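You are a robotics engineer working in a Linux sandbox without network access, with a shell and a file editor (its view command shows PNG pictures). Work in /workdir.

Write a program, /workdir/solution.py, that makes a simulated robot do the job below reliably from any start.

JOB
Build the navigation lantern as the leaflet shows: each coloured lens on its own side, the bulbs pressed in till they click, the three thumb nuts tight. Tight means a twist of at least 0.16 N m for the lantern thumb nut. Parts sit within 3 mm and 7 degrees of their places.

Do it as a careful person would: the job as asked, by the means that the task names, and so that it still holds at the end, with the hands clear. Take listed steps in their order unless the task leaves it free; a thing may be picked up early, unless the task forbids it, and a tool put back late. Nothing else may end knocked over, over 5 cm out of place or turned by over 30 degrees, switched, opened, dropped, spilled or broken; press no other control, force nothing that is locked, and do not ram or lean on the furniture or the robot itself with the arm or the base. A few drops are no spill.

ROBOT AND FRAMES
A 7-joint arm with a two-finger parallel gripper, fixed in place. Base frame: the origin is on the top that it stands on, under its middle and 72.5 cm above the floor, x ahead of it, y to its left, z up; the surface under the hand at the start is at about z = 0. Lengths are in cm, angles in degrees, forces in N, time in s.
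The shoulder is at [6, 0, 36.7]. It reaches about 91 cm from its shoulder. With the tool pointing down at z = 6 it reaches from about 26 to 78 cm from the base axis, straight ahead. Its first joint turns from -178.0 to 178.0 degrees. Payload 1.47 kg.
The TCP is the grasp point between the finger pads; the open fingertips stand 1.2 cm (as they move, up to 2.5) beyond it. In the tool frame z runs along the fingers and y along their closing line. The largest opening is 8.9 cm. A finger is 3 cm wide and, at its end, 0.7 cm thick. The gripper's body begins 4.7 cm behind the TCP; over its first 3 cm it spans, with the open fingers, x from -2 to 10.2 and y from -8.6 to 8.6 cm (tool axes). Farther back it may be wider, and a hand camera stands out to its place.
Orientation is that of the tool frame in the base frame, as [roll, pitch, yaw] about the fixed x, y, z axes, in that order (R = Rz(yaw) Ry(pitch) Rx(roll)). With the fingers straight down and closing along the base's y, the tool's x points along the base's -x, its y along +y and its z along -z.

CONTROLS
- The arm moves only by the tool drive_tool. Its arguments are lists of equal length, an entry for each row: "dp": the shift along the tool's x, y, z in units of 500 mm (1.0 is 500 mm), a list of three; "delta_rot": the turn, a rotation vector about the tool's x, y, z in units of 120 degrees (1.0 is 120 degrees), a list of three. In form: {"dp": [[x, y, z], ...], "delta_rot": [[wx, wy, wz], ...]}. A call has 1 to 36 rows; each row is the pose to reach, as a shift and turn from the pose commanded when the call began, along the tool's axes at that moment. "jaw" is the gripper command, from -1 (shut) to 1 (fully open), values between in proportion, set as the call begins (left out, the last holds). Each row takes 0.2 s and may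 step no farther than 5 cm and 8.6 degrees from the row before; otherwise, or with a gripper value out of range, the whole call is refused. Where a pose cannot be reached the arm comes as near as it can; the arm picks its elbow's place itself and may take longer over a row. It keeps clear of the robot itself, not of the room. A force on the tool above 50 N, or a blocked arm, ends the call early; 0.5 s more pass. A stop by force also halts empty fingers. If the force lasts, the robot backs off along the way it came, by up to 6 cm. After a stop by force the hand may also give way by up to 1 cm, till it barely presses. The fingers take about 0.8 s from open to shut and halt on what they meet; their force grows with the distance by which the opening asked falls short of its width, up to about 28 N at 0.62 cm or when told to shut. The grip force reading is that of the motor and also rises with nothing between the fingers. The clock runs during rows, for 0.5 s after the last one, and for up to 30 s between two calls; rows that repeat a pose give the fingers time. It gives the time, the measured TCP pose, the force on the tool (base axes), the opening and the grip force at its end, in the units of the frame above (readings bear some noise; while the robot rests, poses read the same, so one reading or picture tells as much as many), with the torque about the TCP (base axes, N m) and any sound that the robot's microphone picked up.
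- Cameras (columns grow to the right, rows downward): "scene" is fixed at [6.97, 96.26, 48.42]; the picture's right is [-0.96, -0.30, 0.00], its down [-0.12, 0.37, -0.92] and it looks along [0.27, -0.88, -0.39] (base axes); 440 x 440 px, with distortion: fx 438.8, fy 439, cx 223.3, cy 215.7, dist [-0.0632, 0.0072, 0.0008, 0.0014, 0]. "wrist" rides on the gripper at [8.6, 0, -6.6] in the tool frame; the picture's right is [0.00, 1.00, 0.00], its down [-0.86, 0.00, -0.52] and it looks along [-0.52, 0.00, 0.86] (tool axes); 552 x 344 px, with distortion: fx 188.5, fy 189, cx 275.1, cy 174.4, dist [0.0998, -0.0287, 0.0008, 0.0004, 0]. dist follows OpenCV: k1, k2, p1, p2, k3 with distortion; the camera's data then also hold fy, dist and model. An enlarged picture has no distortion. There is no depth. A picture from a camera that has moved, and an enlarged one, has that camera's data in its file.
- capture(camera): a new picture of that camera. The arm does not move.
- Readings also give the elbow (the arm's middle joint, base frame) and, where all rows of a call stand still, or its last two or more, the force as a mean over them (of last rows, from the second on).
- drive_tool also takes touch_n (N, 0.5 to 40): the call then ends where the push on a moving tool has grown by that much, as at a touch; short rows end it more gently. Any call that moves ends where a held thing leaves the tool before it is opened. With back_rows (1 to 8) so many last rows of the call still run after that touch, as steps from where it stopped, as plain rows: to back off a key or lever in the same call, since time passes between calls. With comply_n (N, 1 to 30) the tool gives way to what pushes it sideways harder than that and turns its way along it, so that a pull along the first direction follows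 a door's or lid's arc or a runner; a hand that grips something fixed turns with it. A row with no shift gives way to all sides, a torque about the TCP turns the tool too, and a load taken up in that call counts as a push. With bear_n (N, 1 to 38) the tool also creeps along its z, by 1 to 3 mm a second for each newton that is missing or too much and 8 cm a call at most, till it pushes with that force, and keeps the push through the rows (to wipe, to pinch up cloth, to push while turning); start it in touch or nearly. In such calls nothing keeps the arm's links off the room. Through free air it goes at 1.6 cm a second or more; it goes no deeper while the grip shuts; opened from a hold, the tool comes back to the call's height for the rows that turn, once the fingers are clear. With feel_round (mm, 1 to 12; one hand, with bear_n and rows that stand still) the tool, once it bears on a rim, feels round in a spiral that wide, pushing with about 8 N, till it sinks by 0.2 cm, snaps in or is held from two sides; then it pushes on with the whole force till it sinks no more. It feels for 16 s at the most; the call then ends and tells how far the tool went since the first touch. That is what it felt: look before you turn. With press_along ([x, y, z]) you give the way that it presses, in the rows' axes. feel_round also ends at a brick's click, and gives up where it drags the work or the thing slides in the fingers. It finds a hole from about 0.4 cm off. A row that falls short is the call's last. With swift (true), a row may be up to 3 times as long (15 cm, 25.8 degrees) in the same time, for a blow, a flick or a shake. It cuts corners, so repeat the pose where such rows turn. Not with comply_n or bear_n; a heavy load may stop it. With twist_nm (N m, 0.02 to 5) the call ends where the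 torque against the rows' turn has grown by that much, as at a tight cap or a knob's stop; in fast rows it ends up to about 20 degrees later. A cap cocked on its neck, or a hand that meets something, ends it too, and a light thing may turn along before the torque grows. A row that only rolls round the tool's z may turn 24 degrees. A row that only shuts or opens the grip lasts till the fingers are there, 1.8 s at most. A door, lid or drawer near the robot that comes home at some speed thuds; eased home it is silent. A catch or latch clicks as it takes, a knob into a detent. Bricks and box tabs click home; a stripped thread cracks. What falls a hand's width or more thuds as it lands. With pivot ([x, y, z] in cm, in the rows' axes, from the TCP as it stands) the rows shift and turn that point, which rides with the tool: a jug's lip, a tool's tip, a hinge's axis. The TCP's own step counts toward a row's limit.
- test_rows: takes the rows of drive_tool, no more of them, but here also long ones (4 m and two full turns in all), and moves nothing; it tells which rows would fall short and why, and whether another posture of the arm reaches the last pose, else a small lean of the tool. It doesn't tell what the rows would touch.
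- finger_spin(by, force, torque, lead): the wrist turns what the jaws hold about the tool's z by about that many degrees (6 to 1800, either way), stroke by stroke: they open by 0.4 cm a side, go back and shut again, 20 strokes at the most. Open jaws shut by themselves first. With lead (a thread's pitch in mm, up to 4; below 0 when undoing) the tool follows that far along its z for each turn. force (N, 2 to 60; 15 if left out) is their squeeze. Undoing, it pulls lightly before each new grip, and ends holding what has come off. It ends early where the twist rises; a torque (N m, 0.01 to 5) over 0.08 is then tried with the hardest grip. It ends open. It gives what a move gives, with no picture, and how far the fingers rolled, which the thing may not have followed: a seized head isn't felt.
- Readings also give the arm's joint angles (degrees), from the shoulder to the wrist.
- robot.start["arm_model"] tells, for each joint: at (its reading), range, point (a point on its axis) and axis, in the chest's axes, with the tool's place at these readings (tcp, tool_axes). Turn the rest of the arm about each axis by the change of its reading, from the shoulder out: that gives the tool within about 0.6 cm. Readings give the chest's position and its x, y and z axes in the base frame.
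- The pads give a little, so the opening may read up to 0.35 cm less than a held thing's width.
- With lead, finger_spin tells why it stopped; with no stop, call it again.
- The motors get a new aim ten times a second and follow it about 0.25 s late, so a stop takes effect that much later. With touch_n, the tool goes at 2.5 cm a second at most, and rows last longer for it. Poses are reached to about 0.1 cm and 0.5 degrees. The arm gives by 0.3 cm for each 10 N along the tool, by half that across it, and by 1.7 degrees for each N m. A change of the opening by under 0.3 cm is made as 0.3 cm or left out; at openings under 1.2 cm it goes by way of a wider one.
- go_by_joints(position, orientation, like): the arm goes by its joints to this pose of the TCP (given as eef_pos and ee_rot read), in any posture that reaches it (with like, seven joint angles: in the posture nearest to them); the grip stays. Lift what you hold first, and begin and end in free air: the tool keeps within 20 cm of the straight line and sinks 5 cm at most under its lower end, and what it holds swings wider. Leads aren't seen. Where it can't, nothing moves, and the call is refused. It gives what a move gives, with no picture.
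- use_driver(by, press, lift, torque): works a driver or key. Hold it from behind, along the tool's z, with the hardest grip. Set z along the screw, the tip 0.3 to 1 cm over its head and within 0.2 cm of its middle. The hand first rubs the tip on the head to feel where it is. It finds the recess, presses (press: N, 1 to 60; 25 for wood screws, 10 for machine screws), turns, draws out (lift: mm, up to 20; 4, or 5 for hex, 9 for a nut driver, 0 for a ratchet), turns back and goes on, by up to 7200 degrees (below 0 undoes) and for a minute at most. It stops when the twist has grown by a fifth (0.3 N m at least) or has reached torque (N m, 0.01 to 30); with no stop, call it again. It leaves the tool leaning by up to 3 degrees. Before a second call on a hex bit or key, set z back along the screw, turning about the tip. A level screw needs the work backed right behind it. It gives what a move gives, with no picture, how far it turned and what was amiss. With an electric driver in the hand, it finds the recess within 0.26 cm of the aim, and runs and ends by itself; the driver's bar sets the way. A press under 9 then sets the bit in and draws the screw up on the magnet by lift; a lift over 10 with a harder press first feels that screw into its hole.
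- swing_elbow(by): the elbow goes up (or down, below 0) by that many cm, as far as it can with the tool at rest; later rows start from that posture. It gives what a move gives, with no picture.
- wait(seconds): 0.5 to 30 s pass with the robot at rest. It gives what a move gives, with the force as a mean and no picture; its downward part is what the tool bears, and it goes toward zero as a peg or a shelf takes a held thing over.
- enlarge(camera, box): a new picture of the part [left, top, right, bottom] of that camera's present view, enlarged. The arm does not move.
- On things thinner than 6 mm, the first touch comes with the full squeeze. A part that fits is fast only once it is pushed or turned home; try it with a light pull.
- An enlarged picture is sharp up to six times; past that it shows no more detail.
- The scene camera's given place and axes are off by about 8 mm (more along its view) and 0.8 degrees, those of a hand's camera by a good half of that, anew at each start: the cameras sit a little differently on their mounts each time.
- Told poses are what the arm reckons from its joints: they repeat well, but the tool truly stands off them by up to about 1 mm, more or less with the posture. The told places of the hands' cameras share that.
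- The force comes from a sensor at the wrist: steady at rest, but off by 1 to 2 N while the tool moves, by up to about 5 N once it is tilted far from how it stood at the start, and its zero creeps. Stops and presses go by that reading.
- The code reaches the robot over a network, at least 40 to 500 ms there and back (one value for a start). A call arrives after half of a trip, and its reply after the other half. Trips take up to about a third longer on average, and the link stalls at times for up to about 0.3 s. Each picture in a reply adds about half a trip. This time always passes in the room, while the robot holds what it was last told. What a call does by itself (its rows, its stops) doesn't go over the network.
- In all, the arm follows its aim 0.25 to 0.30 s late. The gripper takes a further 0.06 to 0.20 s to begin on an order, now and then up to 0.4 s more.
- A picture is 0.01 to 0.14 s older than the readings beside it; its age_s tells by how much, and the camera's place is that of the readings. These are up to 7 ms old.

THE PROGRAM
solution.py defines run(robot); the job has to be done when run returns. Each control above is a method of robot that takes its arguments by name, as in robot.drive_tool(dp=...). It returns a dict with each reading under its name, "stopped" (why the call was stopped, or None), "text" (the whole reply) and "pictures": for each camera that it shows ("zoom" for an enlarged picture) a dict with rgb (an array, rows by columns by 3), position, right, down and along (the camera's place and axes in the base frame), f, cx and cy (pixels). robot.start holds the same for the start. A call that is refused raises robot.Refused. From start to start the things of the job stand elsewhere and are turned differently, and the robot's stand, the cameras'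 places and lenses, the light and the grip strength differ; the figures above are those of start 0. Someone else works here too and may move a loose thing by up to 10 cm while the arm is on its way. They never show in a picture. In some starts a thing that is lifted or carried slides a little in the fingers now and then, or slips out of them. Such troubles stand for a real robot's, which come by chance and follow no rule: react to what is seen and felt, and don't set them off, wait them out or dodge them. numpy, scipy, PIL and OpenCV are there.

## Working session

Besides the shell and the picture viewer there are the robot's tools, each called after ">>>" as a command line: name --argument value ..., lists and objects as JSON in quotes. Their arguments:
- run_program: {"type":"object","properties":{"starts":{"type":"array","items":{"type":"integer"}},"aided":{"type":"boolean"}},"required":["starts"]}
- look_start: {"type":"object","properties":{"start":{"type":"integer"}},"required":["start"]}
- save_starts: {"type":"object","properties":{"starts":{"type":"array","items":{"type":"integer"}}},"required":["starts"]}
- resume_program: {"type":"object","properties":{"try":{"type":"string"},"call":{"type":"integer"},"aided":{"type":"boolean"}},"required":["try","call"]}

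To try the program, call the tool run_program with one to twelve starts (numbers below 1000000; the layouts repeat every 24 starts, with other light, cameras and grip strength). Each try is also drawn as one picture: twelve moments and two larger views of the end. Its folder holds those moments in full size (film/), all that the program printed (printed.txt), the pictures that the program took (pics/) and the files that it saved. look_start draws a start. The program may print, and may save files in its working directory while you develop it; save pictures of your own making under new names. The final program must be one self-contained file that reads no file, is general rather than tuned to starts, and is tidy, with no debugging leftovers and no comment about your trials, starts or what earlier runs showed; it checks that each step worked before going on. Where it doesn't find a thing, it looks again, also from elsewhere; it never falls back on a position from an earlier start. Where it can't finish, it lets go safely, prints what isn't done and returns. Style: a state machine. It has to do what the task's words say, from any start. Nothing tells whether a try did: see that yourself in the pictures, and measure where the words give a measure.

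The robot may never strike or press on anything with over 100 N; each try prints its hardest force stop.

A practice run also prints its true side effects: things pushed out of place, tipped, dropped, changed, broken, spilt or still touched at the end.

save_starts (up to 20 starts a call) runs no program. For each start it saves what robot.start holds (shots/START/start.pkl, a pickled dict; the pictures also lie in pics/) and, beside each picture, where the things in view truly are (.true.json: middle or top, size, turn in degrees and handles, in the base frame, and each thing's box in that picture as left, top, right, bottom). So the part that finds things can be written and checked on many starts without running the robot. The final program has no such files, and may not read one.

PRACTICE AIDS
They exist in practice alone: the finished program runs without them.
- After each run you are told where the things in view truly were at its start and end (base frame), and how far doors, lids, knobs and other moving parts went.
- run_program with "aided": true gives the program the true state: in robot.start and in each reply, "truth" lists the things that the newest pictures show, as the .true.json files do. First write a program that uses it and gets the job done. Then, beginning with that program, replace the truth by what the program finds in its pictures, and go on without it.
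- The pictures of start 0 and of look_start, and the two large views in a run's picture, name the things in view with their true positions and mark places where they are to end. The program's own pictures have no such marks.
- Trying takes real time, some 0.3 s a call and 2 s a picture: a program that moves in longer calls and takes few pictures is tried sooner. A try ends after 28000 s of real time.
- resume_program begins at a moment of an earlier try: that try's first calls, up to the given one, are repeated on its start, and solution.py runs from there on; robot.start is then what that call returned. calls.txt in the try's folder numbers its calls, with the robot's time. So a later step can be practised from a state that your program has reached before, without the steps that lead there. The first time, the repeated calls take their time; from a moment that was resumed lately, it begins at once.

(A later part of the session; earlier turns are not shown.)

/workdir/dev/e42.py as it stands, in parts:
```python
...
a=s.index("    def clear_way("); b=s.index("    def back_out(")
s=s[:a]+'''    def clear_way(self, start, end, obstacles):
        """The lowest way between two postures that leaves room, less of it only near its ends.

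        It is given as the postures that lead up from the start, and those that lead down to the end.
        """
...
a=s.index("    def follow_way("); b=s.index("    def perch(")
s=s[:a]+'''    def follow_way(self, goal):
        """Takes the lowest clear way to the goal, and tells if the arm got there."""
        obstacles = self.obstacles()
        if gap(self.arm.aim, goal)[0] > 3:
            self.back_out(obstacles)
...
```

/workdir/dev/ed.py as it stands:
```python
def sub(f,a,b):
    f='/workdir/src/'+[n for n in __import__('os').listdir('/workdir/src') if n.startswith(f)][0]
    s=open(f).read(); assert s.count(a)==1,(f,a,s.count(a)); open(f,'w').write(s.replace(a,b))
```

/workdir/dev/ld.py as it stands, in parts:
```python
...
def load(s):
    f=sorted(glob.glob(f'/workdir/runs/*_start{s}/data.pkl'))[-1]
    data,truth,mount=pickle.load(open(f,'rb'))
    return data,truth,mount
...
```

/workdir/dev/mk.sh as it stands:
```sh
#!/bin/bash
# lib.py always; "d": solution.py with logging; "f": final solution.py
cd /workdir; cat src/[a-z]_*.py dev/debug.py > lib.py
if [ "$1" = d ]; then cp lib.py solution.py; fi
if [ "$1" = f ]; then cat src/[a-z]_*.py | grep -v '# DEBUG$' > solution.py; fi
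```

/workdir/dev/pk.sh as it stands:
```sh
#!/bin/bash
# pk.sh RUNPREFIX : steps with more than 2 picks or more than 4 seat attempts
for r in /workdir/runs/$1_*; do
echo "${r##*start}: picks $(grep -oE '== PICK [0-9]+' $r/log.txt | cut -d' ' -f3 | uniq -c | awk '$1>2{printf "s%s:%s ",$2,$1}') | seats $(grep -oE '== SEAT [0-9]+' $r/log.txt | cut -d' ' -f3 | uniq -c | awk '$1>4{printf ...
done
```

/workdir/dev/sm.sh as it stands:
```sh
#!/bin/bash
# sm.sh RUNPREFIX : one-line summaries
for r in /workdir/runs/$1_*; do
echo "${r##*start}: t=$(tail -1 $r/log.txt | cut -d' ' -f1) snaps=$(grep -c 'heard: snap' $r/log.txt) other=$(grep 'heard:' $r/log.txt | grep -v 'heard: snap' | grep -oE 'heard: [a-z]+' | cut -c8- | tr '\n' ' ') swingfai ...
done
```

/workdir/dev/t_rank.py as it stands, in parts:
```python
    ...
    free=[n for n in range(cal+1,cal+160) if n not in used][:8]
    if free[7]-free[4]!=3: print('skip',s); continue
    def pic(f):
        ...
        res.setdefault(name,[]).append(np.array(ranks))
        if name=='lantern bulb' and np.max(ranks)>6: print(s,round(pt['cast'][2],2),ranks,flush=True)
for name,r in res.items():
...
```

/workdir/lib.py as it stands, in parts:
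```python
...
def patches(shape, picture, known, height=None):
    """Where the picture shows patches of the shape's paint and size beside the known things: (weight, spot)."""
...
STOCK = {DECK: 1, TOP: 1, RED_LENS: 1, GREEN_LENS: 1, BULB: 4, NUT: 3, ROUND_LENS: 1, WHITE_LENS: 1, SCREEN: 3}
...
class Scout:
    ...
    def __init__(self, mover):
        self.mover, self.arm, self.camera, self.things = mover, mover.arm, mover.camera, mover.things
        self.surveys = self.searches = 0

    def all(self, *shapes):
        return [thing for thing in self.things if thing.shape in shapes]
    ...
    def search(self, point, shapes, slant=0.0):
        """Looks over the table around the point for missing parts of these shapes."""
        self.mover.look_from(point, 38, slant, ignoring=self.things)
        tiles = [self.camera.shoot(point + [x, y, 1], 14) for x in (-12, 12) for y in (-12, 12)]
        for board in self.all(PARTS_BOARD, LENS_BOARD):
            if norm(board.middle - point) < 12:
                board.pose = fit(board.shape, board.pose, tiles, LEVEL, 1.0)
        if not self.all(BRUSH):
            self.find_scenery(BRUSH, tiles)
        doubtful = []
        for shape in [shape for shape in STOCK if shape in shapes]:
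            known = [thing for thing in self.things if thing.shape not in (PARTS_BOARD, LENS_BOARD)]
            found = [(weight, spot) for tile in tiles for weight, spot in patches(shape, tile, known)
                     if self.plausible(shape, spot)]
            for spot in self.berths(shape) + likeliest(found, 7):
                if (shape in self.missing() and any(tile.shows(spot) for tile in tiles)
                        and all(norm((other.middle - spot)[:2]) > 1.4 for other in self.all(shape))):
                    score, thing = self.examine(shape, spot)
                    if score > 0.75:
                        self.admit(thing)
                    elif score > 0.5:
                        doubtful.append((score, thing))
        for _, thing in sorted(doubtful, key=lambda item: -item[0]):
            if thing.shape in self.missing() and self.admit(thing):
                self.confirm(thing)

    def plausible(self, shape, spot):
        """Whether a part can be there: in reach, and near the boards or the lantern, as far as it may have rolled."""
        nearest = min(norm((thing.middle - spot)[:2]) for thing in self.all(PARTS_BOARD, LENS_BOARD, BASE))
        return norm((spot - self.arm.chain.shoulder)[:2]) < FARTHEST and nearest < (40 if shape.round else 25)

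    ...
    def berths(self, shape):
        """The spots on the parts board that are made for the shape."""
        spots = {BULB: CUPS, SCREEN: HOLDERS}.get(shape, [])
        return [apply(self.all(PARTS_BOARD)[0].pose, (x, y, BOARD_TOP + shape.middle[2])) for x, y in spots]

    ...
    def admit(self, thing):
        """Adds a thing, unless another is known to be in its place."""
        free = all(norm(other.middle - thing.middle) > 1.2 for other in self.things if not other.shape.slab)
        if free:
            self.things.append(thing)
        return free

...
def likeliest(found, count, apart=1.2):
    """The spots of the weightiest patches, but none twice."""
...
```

```bash
cd /workdir && awk '/== CHOOSE 8/{f=1} /== CHOOSE 9/{f=0} f' runs/049_start148/log.txt | grep -E "inspect|closed|SETBACK|heard|== (PARK|CHECK)|check|examine red|on lantern" | cut -c1-130 | head -40; grep -l "" /dev/null; python3 - <<'E'
import json,glob
for f in glob.glob('/workdir/shots/15/pics/000_scene.true.json'):
    for o in json.load(open(f))['things']:
        if 'lens' in o['name'] and 'board' not in o['name']: print({k:v for k,v in o.items() if k!='box'})
E
```

```text
633/1062 checkpoint 11
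641/1072 #104 inspect red port lens (15.31 23.45 0.99|h-2.4 t0.5) 0.74 [0.74 0.74]
654/1085 closed 0.65 0.64 lean 0.34
661/1098    > [30.4 18.6 22.3] F [-0.9 0.4 0.7] op 0.00 stopped: the held thing left the tool; the commanded pose is heard: thud
662/1101 SETBACK the red port lens is not in the fingers
662/1101 checkpoint 12
665/1104 checkpoint 13
667/1115 #107 examine red port lens (31.44 25.54 5.95|h89.9 t90.3) 0.86
679/1129 #108 inspect red port lens (27.11 24.90 6.48|h89.7 t89.6) 0.85 [0.85 0.85]
694/1145 closed 8.21 8.22 lean 4.60
702/1159 == PARK 8
709/1169 checkpoint 14
715/1182 #112 inspect red port lens (22.94 27.58 6.48|h90.2 t90.1) 0.72 [0.72 0.72]
730/1200 closed 8.25 8.22 lean 30.21
741/1220 == PARK 8
749/1230 checkpoint 15
757/1245 #116 inspect red port lens (27.88 34.16 0.88|h180.0 t0.3) 0.74 [0.74 0.74]
773/1264 closed 0.65 0.64 lean 0.27
928/1615 == PARK 8
935/1624 checkpoint 16
942/1636 #183 inspect red port lens (29.45 29.46 0.91|h-161.3 t0.2) 0.70 [0.7 0.7]
957/1652 closed 0.65 0.64 lean 0.41
982/1694 == CHECK 8
982/1695 #190 check red port lens (35.63 5.67 3.55|h55.0 t1.5) 0.81 [0.07 0.11 0.08] 0.25
991/1706 #191 inspect red port lens (35.55 5.61 3.49|h54.6 t0.6) 0.84 [0.79 0.79 0.84]
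{'name': 'red port lens', 'centre': [18.9, 14.6, 3.2], 'size': [8.2, 2.1, 4.5], 'yaw': -94.0, 'tilt': 0, 'foot_top_z': [0.9, 5.4]}
{'name': 'white stern lens', 'centre': [25.0, 14.7, 3.2], 'size': [9.6, 2.9, 4.5], 'yaw': -94.0, 'tilt': 0, 'foot_top_z': [0.9, 5.4]}
{'name': 'round anchor lens', 'centre': [39.7, 9.2, 3.2], 'size': [5.6, 5.6, 4.5], 'yaw': -178.0, 'tilt': 0, 'foot_top_z': [0.9, 5.4]}
```

```bash
cd /workdir/dev && sed -i "s/if free\[7\]-free\[4\]!=3: print('skip',s); continue/if len(free)<8 or free[7]-free[4]!=3: print('skip',s); continue/; s/if name=='lantern bulb' and np.max(ranks)>6:/if name=='lantern bulb' and ranks[0]!=ranks[1]:/" t_rank.py && timeout 570 python3 t_rank.py
```

```text
skip 119
skip 143
146 0.04 [[8, 10, 14, 9], [7, 9, 15, 8], [7, 9, 16, 8], [7, 9, 15, 8], [5, 7, 17, 6]]
159 0.2 [[38, 99, 39, 99], [37, 99, 38, 99], [31, 28, 36, 99], [33, 27, 37, 99], [23, 34, 29, 16]]
lantern bulb 136 missed top7 [30 30 30 30 28] top12 [26 26 26 26 26]
lantern thumb nut 70 missed top7 [0 0 0 0 0] top12 [0 0 0 0 0]
light screen 102 missed top7 [0 0 0 0 0] top12 [0 0 0 0 0]
white stern lens 34 missed top7 [0 0 0 0 0] top12 [0 0 0 0 0]
round anchor lens 34 missed top7 [0 1 1 1 1] top12 [0 0 0 0 0]
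```

```bash
cd /workdir && cat > dev/e66.py <<'E'
from ed import *
sub('h_','''        self.surveys = self.searches = 0
''','''        self.surveys = self.searches = 0
        self.blanks = {shape: np.empty((0, 3)) for shape in STOCK}
''')
sub('h_','''        """Looks over the table around the point for missing parts of these shapes."""''',
'''        """Looks over the table around the point for missing parts of these shapes.

        Glare can give many patches of a part's paint, so spots that have drawn a blank come last.
        """''')
sub('h_','''            found = [(weight, spot) for tile in tiles for weight, spot in patches(shape, tile, known)
                     if self.plausible(shape, spot)]
            for spot in self.berths(shape) + likeliest(found, 7):''','''            found = [(weight * 0.3 ** np.sum(norm(self.blanks[shape] - spot, axis=1) < 2), spot) for tile in tiles
                     for weight, spot in patches(shape, tile, known) if self.plausible(shape, spot)]
            for spot in self.berths(shape) + likeliest(found, 9):''')
sub('h_','''                        self.admit(thing)
                    elif score > 0.5:
                        doubtful.append((score, thing))
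''','''                        self.admit(thing)
                        continue
                    self.blanks[shape] = np.vstack([self.blanks[shape], spot])
                    if score > 0.5:
                        doubtful.append((score, thing))
''')
E
cd dev && python3 e66.py && ./mk.sh d && python3 - <<'E'
import cv2,glob,numpy as np
r=[]
for f in glob.glob('/workdir/shots/5[0-9][0-9]/pics/000_wrist.png')+glob.glob('/workdir/runs/04[69]_*/pics/000_wrist.png'):
    im=cv2.imread(f); s=f.split('/')[3]; n=int(s.split('start')[-1])
    b=im.reshape(-1,3).astype(float); wood=(b[:,2]>b[:,0]+25)&(b[:,1]>b[:,0]+12)&(b[:,1]>90)
    r.append((round(float((b[wood,2]>250).mean()),2),int(np.median(b[wood,1])),n,n%24,int(wood.sum())))
r.sort(reverse=True); print(r[:10]); print(sorted(r,key=lambda a:a[1])[:4])
E
```

```text
[(0.45, 207, 159, 15, 35150), (0.26, 173, 528, 0, 36896), (0.22, 204, 146, 2, 54463), (0.22, 189, 555, 3, 39032), (0.14, 167, 132, 12, 32413), (0.13, 188, 520, 16, 42973), (0.13, 168, 524, 20, 34840), (0.13, 151, 547, 19, 66858), (0.11, 194, 523, 19, 29409), (0.11, 173, 504, 0, 60121)]
[(0.0, 126, 508, 4, 27783), (0.01, 128, 537, 9, 17176), (0.0, 128, 535, 7, 19522), (0.0, 130, 516, 12, 36839)]
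```

>>> run_program --starts '[159,528,555,520,508,152,155,164]' --aided false

```text
start 159: the program ran to its end; ended at 1808 s after 1035 calls; force stops 0; side effects: none; picture: runs/050_start159/film.png
truly, at the start (base frame, cm): lantern base middle [34.8, -4.9, 7.5], turned 88.0 degrees; red port lens middle [18.9, 14.6, 3.2], turned -94.0 degrees; light screen middle [20.5, -20.5, 3.1], turned -90.0 degrees; white stern lens middle [25.0, 14.7, 3.2], turned -94.0 degrees; light screen middle [20.5, -28.5, 3.1], turned -90.0 degrees; green starboard lens middle [19.9, 28.1, 3.2], turned -94.0 degrees; light screen middle [20.5, -36.5, 3.1], turned -90.0 degrees; middle deck middle [38.3, -23.2, 2.6], turned -90.0 degrees; round anchor lens middle [39.7, 9.2, 3.2], turned -178.0 degrees; lantern top middle [35.4, 30.4, 2.9], turned -108.0 degrees; lantern bulb middle [25.7, -17.0, 1.7], turned -27.0 degrees; lantern bulb middle [26.5, -25.5, 2.7], turned -90.0 degrees; lantern bulb middle [49.7, -36.2, 0.8], turned 132.0 degrees; lantern bulb middle [30.0, -39.2, 1.7], turned 34.0 degrees; lantern thumb nut middle [36.2, -32.5, 1.7], turned -162.0 degrees; lantern thumb nut middle [39.3, -41.3, 1.7], turned -28.0 degrees
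truly, at the end (base frame, cm): lantern base middle [34.8, -4.9, 7.5], turned 88.0 degrees; white stern lens middle [30.6, -4.7, 5.6], turned 87.0 degrees; green starboard lens middle [37.2, -8.8, 5.6], turned -149.0 degrees; middle deck middle [34.8, -4.9, 8.8], turned 88.0 degrees; round anchor lens middle [34.7, -4.9, 10.6], turned 165.0 degrees; lantern top middle [34.9, -5.0, 14.1], turned 88.0 degrees; lantern thumb nut middle [32.5, -9.8, 14.1], turned 44.0 degrees; lantern thumb nut middle [40.2, -5.1, 14.1], turned -159.0 degrees; lantern thumb nut middle [32.9, 0.2, 14.1], turned -64.0 degrees; leaflet middle [57.9, -5.1, 13.3], turned -89.0 degrees; bulb board middle [31.3, -28.8, 1.1], turned -90.0 degrees; lens board middle [30.4, 20.8, 0.8], turned -94.0 degrees
The lantern is built and its three nuts are tight.

start 528: the program ran to its end; ended at 1526 s after 756 calls; force stops 0; side effects: none; picture: runs/050_start528/film.png
truly, at the start (base frame, cm): lantern base middle [32.4, 7.0, 7.5], turned 88.0 degrees; red port lens middle [20.5, 23.0, 3.2], turned -90.0 degrees; light screen middle [20.5, -10.5, 3.1], turned -90.0 degrees; white stern lens middle [26.6, 25.5, 3.2], turned 85.0 degrees; light screen middle [20.5, -18.5, 3.1], turned -90.0 degrees; green starboard lens middle [20.5, 36.5, 3.2], turned -90.0 degrees; light screen middle [20.5, -26.5, 3.1], turned -90.0 degrees; middle deck middle [39.3, -15.4, 2.6], turned -90.0 degrees; round anchor lens middle [40.0, 21.6, 3.2], turned 105.0 degrees; lantern top middle [37.6, 43.0, 2.6], turned 38.0 degrees; lantern bulb middle [31.8, -4.1, 0.8], turned 63.0 degrees; lantern bulb middle [28.8, -17.2, 1.7], turned -39.0 degrees; lantern bulb middle [26.5, -21.5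, 2.7], turned -90.0 degrees; lantern bulb middle [31.5, -35.5, 0.8], turned 12.0 degrees; lantern thumb nut middle [38.0, -24.9, 1.7], turned 97.0 degrees; lantern thumb nut middle [33.3, -31.0, 1.7], turned -25.0 degrees
truly, at the end (base frame, cm): lantern base middle [32.4, 6.9, 7.5], turned 88.0 degrees; red port lens middle [35.1, 10.7, 5.6], turned -36.0 degrees; white stern lens middle [28.2, 7.1, 5.6], turned 89.0 degrees; middle deck middle [32.4, 6.9, 8.8], turned 88.0 degrees; round anchor lens middle [32.3, 7.0, 10.6], turned 77.0 degrees; lantern top middle [32.5, 7.0, 14.1], turned 88.0 degrees; lantern thumb nut middle [30.5, 12.0, 14.1], turned 80.0 degrees; lantern thumb nut middle [37.8, 6.8, 14.1], turned 149.0 degrees; lantern thumb nut middle [30.2, 2.0, 14.1], turned 47.0 degrees; lens board middle [31.5, 30.0, 0.8], turned -90.0 degrees; leaflet middle [59.4, 7.2, 13.3], turned -90.0 degrees; bulb board middle [31.6, -19.0, 1.1], turned -90.0 degrees
The lantern is built and its three nuts are tight.

start 555: the program ran to its end; ended at 1516 s after 786 calls; force stops 0; side effects: none; picture: runs/050_start555/film.png
truly, at the start (base frame, cm): lantern base middle [31.2, 5.3, 7.5], turned -11.0 degrees; red port lens middle [20.5, 23.0, 3.2], turned -90.0 degrees; light screen middle [20.5, -10.5, 3.1], turned -90.0 degrees; white stern lens middle [30.0, 30.9, 3.2], turned 81.0 degrees; light screen middle [20.5, -18.5, 3.1], turned -90.0 degrees; green starboard lens middle [20.5, 36.5, 3.2], turned -90.0 degrees; light screen middle [20.5, -26.5, 3.1], turned -90.0 degrees; middle deck middle [38.3, -13.2, 2.6], turned -90.0 degrees; round anchor lens middle [38.9, 23.8, 3.2], turned -141.0 degrees; lantern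 top middle [43.4, 43.2, 2.4], turned -114.0 degrees; lantern bulb middle [40.9, -24.7, 1.7], turned -24.0 degrees; lantern bulb middle [35.1, -33.4, 1.2], turned -125.0 degrees; lantern bulb middle [26.5, -21.5, 2.7], turned -90.0 degrees; lantern bulb middle [31.8, -34.6, 0.8], turned 19.0 degrees; lantern thumb nut middle [32.5, -24.5, 1.7], turned -90.0 degrees; lantern thumb nut middle [39.9, -29.7, 1.7], turned 13.0 degrees
truly, at the end (base frame, cm): lantern base middle [31.2, 5.3, 7.5], turned -11.0 degrees; red port lens middle [34.4, 2.0, 5.6], turned -135.0 degrees; green starboard lens middle [27.0, 3.5, 5.6], turned 112.0 degrees; middle deck middle [31.2, 5.3, 8.8], turned -11.0 degrees; round anchor lens middle [31.2, 5.4, 10.6], turned -161.0 degrees; lantern top middle [31.2, 5.3, 14.1], turned -12.0 degrees; lantern thumb nut middle [36.5, 6.4, 14.2], turned 9.0 degrees; lantern thumb nut middle [30.2, 0.0, 14.1], turned -71.0 degrees; lantern thumb nut middle [26.7, 8.3, 14.1], turned 88.0 degrees; leaflet middle [59.2, 6.2, 13.3], turned -93.0 degrees; lens board middle [31.5, 30.0, 0.8], turned -90.0 degrees; bulb board middle [31.6, -19.0, 1.1], turned -90.0 degrees
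The lantern is built and its three nuts are tight.

start 520: the program ran to its end; ended at 2650 s after 1286 calls; force stops 0; side effects: none; picture: runs/050_start520/film.png
truly, at the start (base frame, cm): lantern base middle [29.5, -14.5, 7.5], turned -90.0 degrees; red port lens middle [19.4, 6.2, 3.2], turned -93.0 degrees; light screen middle [20.5, -30.5, 3.1], turned -90.0 degrees; white stern lens middle [31.7, 1.8, 3.2], turned -165.0 degrees; light screen middle [20.5, -38.5, 3.1], turned -90.0 degrees; green starboard lens middle [18.5, 16.7, 3.2], turned -89.0 degrees; light screen middle [20.5, -46.5, 3.1], turned -90.0 degrees; middle deck middle [38.3, -33.2, 2.6], turned -90.0 degrees; round anchor lens middle [41.6, -1.3, 3.2], turned 113.0 degrees; lantern top middle [37.1, 15.6, 2.9], turned -6.0 degrees; lantern bulb middle [26.5, -29.5, 2.7], turned -90.0 degrees; lantern bulb middle [28.7, -25.2, 1.4], turned 54.0 degrees; lantern bulb middle [32.7, -51.8, 1.7], turned 6.0 degrees; lantern bulb middle [31.2, -48.2, 1.7], turned -26.0 degrees; lantern thumb nut middle [35.6, -43.7, 1.7], turned -133.0 degrees; lantern thumb nut middle [38.5, -51.4, 1.7], turned -95.0 degrees
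truly, at the end (base frame, cm): lantern base middle [29.5, -14.5, 7.5], turned -90.0 degrees; red port lens middle [27.0, -18.3, 5.6], turned 146.0 degrees; white stern lens middle [33.6, -14.5, 5.6], turned -91.0 degrees; green starboard lens middle [27.0, -10.6, 5.6], turned -146.0 degrees; middle deck middle [29.4, -14.5, 8.8], turned -90.0 degrees; round anchor lens middle [29.4, -14.4, 10.6], turned 72.0 degrees; lantern top middle [29.3, -14.4, 14.1], turned -90.0 degrees; lantern thumb nut middle [24.1, -14.5, 14.1], turned 38.0 degrees; lantern thumb nut middle [31.6, -9.5, 14.1], turned 76.0 degrees; lantern thumb nut middle [31.6, -19.5, 14.1], turned 44.0 degrees; lens board middle [29.7, 10.5, 0.8], turned -89.0 degrees; leaflet middle [58.3, -18.5, 13.3], turned -86.0 degrees; bulb board middle [31.5, -39.0, 1.1], turned -90.0 degrees
The lantern is built and its three nuts are tight.

start 508: the program ran to its end; ended at 1671 s after 771 calls; force stops 0; side effects: none; picture: runs/050_start508/film.png
truly, at the start (base frame, cm): lantern base middle [35.5, 5.6, 7.5], turned 89.0 degrees; red port lens middle [19.8, 23.3, 3.2], turned -92.0 degrees; light screen middle [20.5, -10.5, 3.1], turned -90.0 degrees; white stern lens middle [25.9, 23.6, 3.2], turned -92.0 degrees; light screen middle [20.5, -18.5, 3.1], turned -90.0 degrees; green starboard lens middle [20.3, 36.8, 3.2], turned -92.0 degrees; light screen middle [20.5, -26.5, 3.1], turned -90.0 degrees; middle deck middle [38.3, -13.2, 2.6], turned -90.0 degrees; round anchor lens middle [41.0, 23.5, 3.2], turned 73.0 degrees; lantern top middle [35.7, 39.9, 2.9], turned -78.0 degrees; lantern bulb middle [26.5, -9.5, 2.7], turned -90.0 degrees; lantern bulb middle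 [24.3, -6.1, 1.7], turned 0.0 degrees; lantern bulb middle [35.2, -28.4, 1.7], turned 143.0 degrees; lantern bulb middle [26.5, -27.5, 2.7], turned -90.0 degrees; lantern thumb nut middle [35.3, -24.0, 1.7], turned 7.0 degrees; lantern thumb nut middle [35.9, -33.5, 1.2], turned 177.0 degrees
truly, at the end (base frame, cm): lantern base middle [35.5, 5.6, 7.5], turned 89.0 degrees; white stern lens middle [31.4, 5.7, 5.6], turned 89.0 degrees; green starboard lens middle [38.0, 1.8, 5.6], turned -147.0 degrees; middle deck middle [35.6, 5.6, 8.8], turned 89.0 degrees; round anchor lens middle [35.5, 5.6, 10.6], turned 30.0 degrees; lantern top middle [35.6, 5.5, 14.1], turned 89.0 degrees; lantern thumb nut middle [33.5, 10.6, 14.1], turned -72.0 degrees; lantern thumb nut middle [33.4, 0.6, 14.2], turned -105.0 degrees; lantern thumb nut middle [40.9, 5.5, 14.2], turned -107.0 degrees; leaflet middle [59.1, 8.9, 13.3], turned -92.0 degrees; lens board middle [31.1, 29.9, 0.8], turned -92.0 degrees; bulb board middle [31.6, -19.0, 1.1], turned -90.0 degrees
The lantern is built and its three nuts are tight.

start 152: the program ran to its end; ended at 1775 s after 892 calls; force stops 0; side effects: none; picture: runs/050_start152/film.png
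truly, at the start (base frame, cm): lantern base middle [46.0, 4.3, 7.5], turned -135.0 degrees; red port lens middle [53.7, 24.7, 3.2], turned -138.0 degrees; light screen middle [28.3, -0.7, 3.1], turned -135.0 degrees; white stern lens middle [58.2, 20.5, 3.2], turned -138.0 degrees; light screen middle [22.6, -6.4, 3.1], turned -135.0 degrees; green starboard lens middle [63.7, 33.8, 3.2], turned -138.0 degrees; light screen middle [17.0, -12.0, 3.1], turned -135.0 degrees; middle deck middle [38.4, -19.9, 2.6], turned 39.0 degrees; round anchor lens middle [65.2, 6.0, 3.2], turned -13.0 degrees; lantern top middle [74.9, 25.2, 2.9], turned -24.0 degrees; lantern bulb middle [44.6, -9.1, 1.3], turned 100.0 degrees; lantern bulb middle [33.4, -34.0, 0.8], turned -1.0 degrees; lantern bulb middle [33.8, -7.2, 1.7], turned -22.0 degrees; lantern bulb middle [14.8, -23.8, 0.8], turned -67.0 degrees; lantern thumb nut middle [34.4, -31.0, 1.1], turned 35.0 degrees; lantern thumb nut middle [25.5, -29.5, 1.1], turned -134.0 degrees
truly, at the end (base frame, cm): lantern base middle [45.9, 4.3, 7.5], turned -135.0 degrees; white stern lens middle [48.9, 1.3, 5.6], turned -135.0 degrees; green starboard lens middle [46.9, 8.8, 5.6], turned -12.0 degrees; light screen middle [48.5, 5.4, 5.6], turned 22.0 degrees; middle deck middle [46.0, 4.3, 8.8], turned -135.0 degrees; round anchor lens middle [46.1, 4.3, 10.6], turned -26.0 degrees; lantern top middle [46.0, 4.2, 14.1], turned -135.0 degrees; lantern thumb nut middle [43.9, -0.7, 14.1], turned -12.0 degrees; lantern thumb nut middle [50.9, 6.3, 14.1], turned 7.0 degrees; lantern thumb nut middle [42.1, 8.1, 14.1], turned -11.0 degrees; leaflet middle [68.6, -16.8, 13.3], turned -135.0 degrees; lens board middle [66.3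, 21.3, 0.8], turned -138.0 degrees; bulb board middle [29.8, -14.2, 1.1], turned -135.0 degrees
The lantern is built and its three nuts are tight.

start 155: the program ran to its end; ended at 1863 s after 1042 calls; force stops 0; side effects: none; picture: runs/050_start155/film.png
truly, at the start (base frame, cm): lantern base middle [29.2, -35.3, 7.5], turned -92.0 degrees; red port lens middle [20.5, -15.7, 3.2], turned -90.0 degrees; light screen middle [20.5, -50.5, 3.1], turned -90.0 degrees; white stern lens middle [36.0, -16.0, 3.2], turned 106.0 degrees; light screen middle [20.5, -58.5, 3.1], turned -90.0 degrees; green starboard lens middle [20.6, -2.2, 3.2], turned -90.0 degrees; light screen middle [20.5, -66.5, 3.1], turned -90.0 degrees; middle deck middle [38.3, -53.2, 2.6], turned -90.0 degrees; round anchor lens middle [44.1, -23.0, 2.8], turned 120.0 degrees; lantern top middle [36.4, 3.3, 2.8], turned -30.0 degrees; lantern bulb middle [56.0, -65.4, 0.8], turned 0.0 degrees; lantern bulb middle [26.5, -55.5, 2.7], turned -90.0 degrees; lantern bulb middle [26.5, -61.5, 2.7], turned -90.0 degrees; lantern bulb middle [29.1, -69.0, 1.7], turned -154.0 degrees; lantern thumb nut middle [32.5, -64.5, 1.7], turned -90.0 degrees; lantern thumb nut middle [36.9, -65.0, 1.7], turned 99.0 degrees
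truly, at the end (base frame, cm): lantern base middle [29.2, -35.3, 7.5], turned -92.0 degrees; red port lens middle [26.4, -39.0, 5.6], turned 143.0 degrees; green starboard lens middle [26.9, -31.4, 5.6], turned 32.0 degrees; middle deck middle [29.1, -35.3, 8.8], turned -92.0 degrees; round anchor lens middle [29.1, -35.3, 10.6], turned 129.0 degrees; lantern top middle [29.2, -35.3, 14.1], turned -93.0 degrees; lantern thumb nut middle [23.8, -35.1, 14.1], turned 86.0 degrees; lantern thumb nut middle [31.1, -40.4, 14.1], turned -94.0 degrees; lantern thumb nut middle [31.5, -30.4, 14.1], turned -137.0 degrees; bulb board middle [31.5, -59.0, 1.1], turned -90.0 degrees; leaflet middle [59.7, -34.6, 13.3], turned -91.0 degrees; lens board middle [31.6, -8.8, 0.8], turned -90.0 degrees
The lantern is built and its three nuts are tight.

start 164: the program ran to its end; ended at 1767 s after 923 calls; force stops 0; side effects: none; picture: runs/050_start164/film.png
truly, at the start (base frame, cm): lantern base middle [25.4, -28.3, 7.5], turned -94.0 degrees; red port lens middle [15.5, -12.0, 3.2], turned -90.0 degrees; light screen middle [15.5, -45.5, 3.1], turned -90.0 degrees; white stern lens middle [32.8, -6.6, 3.2], turned -164.0 degrees; light screen middle [15.5, -53.5, 3.1], turned -90.0 degrees; green starboard lens middle [15.5, 1.5, 3.2], turned -90.0 degrees; light screen middle [15.5, -61.5, 3.1], turned -90.0 degrees; middle deck middle [31.0, -46.6, 2.6], turned 83.0 degrees; round anchor lens middle [21.6, -11.5, 3.2], turned -31.0 degrees; lantern top middle [31.6, 6.3, 2.9], turned 178.0 degrees; lantern bulb middle [21.5, -44.5, 2.7], turned -90.0 degrees; lantern bulb middle [45.7, -56.7, 0.8], turned 50.0 degrees; lantern bulb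 middle [33.0, -57.2, 1.7], turned -2.0 degrees; lantern bulb middle [23.9, -71.5, 0.8], turned 3.0 degrees; lantern thumb nut middle [35.8, -63.8, 1.7], turned -175.0 degrees; lantern thumb nut middle [31.2, -61.8, 1.7], turned -3.0 degrees
truly, at the end (base frame, cm): lantern base middle [25.4, -28.3, 7.5], turned -94.0 degrees; red port lens middle [22.5, -31.9, 5.6], turned 141.0 degrees; white stern lens middle [29.6, -28.6, 5.6], turned -94.0 degrees; green starboard lens middle [23.0, -24.3, 5.6], turned 30.0 degrees; middle deck middle [25.3, -28.4, 8.8], turned -95.0 degrees; round anchor lens middle [25.4, -28.4, 10.6], turned -96.0 degrees; lantern top middle [25.3, -28.4, 14.2], turned -94.0 degrees; lantern thumb nut middle [27.8, -23.5, 14.2], turned 166.0 degrees; lantern thumb nut middle [20.0, -27.9, 14.1], turned 91.0 degrees; lantern thumb nut middle [27.1, -33.4, 14.2], turned -122.0 degrees; lens board middle [26.5, -5.0, 0.8], turned -90.0 degrees; bulb board middle [26.5, -54.0, 1.1], turned -90.0 degrees; leaflet middle [53.5, -21.1, 13.3], turned -87.0 degrees
The lantern is built and its three nuts are tight.
```

```bash
cd /workdir; dev/sm.sh 050 260; dev/pk.sh 050; awk '/== CHOOSE 6/{f=1} /== CHOOSE 7/{f=0} f' runs/050_start520/log.txt | grep -E "inspect|closed|SETBACK|heard|== (PARK|CHECK)|check " | cut -c1-120 | head -50
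```

```text
152: t=1772/3917 snaps=4 other= swingfail=0 unw=0 | 
155: t=1860/3873 snaps=4 other= swingfail=10 unw=1 |  arm could not follow its way;
159: t=1805/4016 snaps=4 other= swingfail=0 unw=0 |  fingers did not get down to the bu; nut is not in the fingers;
164: t=1764/3870 snaps=4 other= swingfail=0 unw=1 |  green lens did not come up;
508: t=1670/3611 snaps=4 other= swingfail=4 unw=0 |  fingers did not get down to the bu; fingers did not get down to the sc;
520: t=2647/4826 snaps=4 other=thud  swingfail=34 unw=9 | 7x arm could not follow its way; screen did not come up; green lens is not in the fingers; arm was stopped on its way;
528: t=1523/3435 snaps=4 other= swingfail=2 unw=0 |  fingers did not get down to the sc;
555: t=1516/3334 snaps=4 other= swingfail=4 unw=0 | 2x fingers did not get down to the sc;
152: picks s0:3 s1:3 s10:3  | seats s5:5 
155: picks s10:4  | seats s3:18 s13:5 
159: picks s1:5  | seats 
164: picks s2:3 s10:3  | seats 
508: picks s10:3  | seats 
520: picks s1:10 s2:3 s6:4  | seats 
528: picks s2:3 s10:3  | seats 
555: picks  | seats 
1073/1621 #116 inspect green starboard lens (13.99 16.53 1.00|h1.4 t0.3) 0.74 [0.74 0.24]
1093/1650 closed 0.67 0.64 lean 30.21
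1101/1663 == PARK 6
1116/1687 #120 inspect green starboard lens (19.41 12.92 0.97|h19.3 t0.5) 0.78 [0.78 0.78]
1129/1700 closed 0.63 0.64 lean 0.28
1137/1713    > [28.2 6.58 23.4] F [-0.6 0.3 -0.8] op 0.00 stopped: the held thing left the tool; the commanded pose is h
1146/1724 SETBACK the green starboard lens is not in the fingers
1175/1768 #125 inspect green starboard lens (32.55 5.23 6.20|h73.6 t69.3) 0.80 [0.8 0.8]
1191/1790 closed 8.21 8.22 lean 30.70
1202/1812 == PARK 6
1218/1837 #129 inspect green starboard lens (26.04 -43.94 0.89|h39.9 t0.2) 0.75 [0.75 0.75]
1232/1853 closed 0.63 0.64 lean 0.36
1256/1895 == CHECK 6
1256/1896 #136 check green starboard lens (29.62 -14.45 3.42|h123.6 t1.1) 0.90 [0.03 0.07 -0.05] 0.10
```

```bash
cd /workdir && dev/mk.sh f && cp solution.py final_v2.py && grep -c DEBUG solution.py; awk 'length>120' solution.py | wc -l; python3 -m pyflakes solution.py 2>&1 | head; python3 -c "import solution"; diff final_v1.py solution.py | grep '^>' | cut -c1-130; cd dev && python3 ov.py 050_start520 116r 129r 136r
```

```text
0
0
python3.13: No module named pyflakes
>         """Elbow-up joints for the poses, with their strains.
> 
>         Near the shoulder, and where the hand is in line with the forearm, the elbow is swung to one side.
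>         """
>         near = np.flatnonzero((joints[:, 3] > 174) | np.isinf(strain) & (abs(joints[:, 5]) < 15))
>         self.blanks = {shape: np.empty((0, 3)) for shape in STOCK}
>         """Looks over the table around the point for missing parts of these shapes.
> 
>         Glare can give many patches of a part's paint, so spots that have drawn a blank come last.
>         """
>             found = [(weight * 0.3 ** np.sum(norm(self.blanks[shape] - spot, axis=1) < 2), spot) for tile in tiles
>                      for weight, spot in patches(shape, tile, known) if self.plausible(shape, spot)]
>             for spot in self.berths(shape) + likeliest(found, 9):
>                         continue
>                     self.blanks[shape] = np.vstack([self.blanks[shape], spot])
>                     if score > 0.5:
> # part is in once it is lower than home. Least is the room that a plan must leave round the hand there.
> Goals = namedtuple('Goals', 'poses costs lean rise carrier entry home least',
>                    defaults=(MOST_LEAN, APPROACH, None, 0, 0, 0))
>                 extra, goal = self.placing(grasp, grip, goals, others, goals.least)
> PATIENCE, MOST_PICKS, MOST_SETBACKS, MOST_STATES = 3, 24, 28, 260
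>         """The goals of the present step. After some picks in vain the hand may use up its margins there."""
>         goals = seat_goals(self.step, self.scout.all(self.step.carrier)[0])
>         return goals._replace(least=-0.12 if self.counts['picks'] >= PATIENCE else 0)
> 
>     def nearest_seat(self, pose):
>         return min(self.seats().poses, key=lambda seat: unlikeness(self.step.shape, seat, pose))
>             self.goals, self.goal = self.seats(), self.nearest_seat(self.thing.pose)
>         """Picks the part up. After some picks in vain, each grasp is shunned once it has had its turn."""
>         if self.counts['picks'] > PATIENCE:
>             self.planner.shunned.append(self.thing.pose @ self.move.grasp)
>         thing.pose = pose if shape in (DECK, NUT) else self.nearest_seat(self.goal)
```

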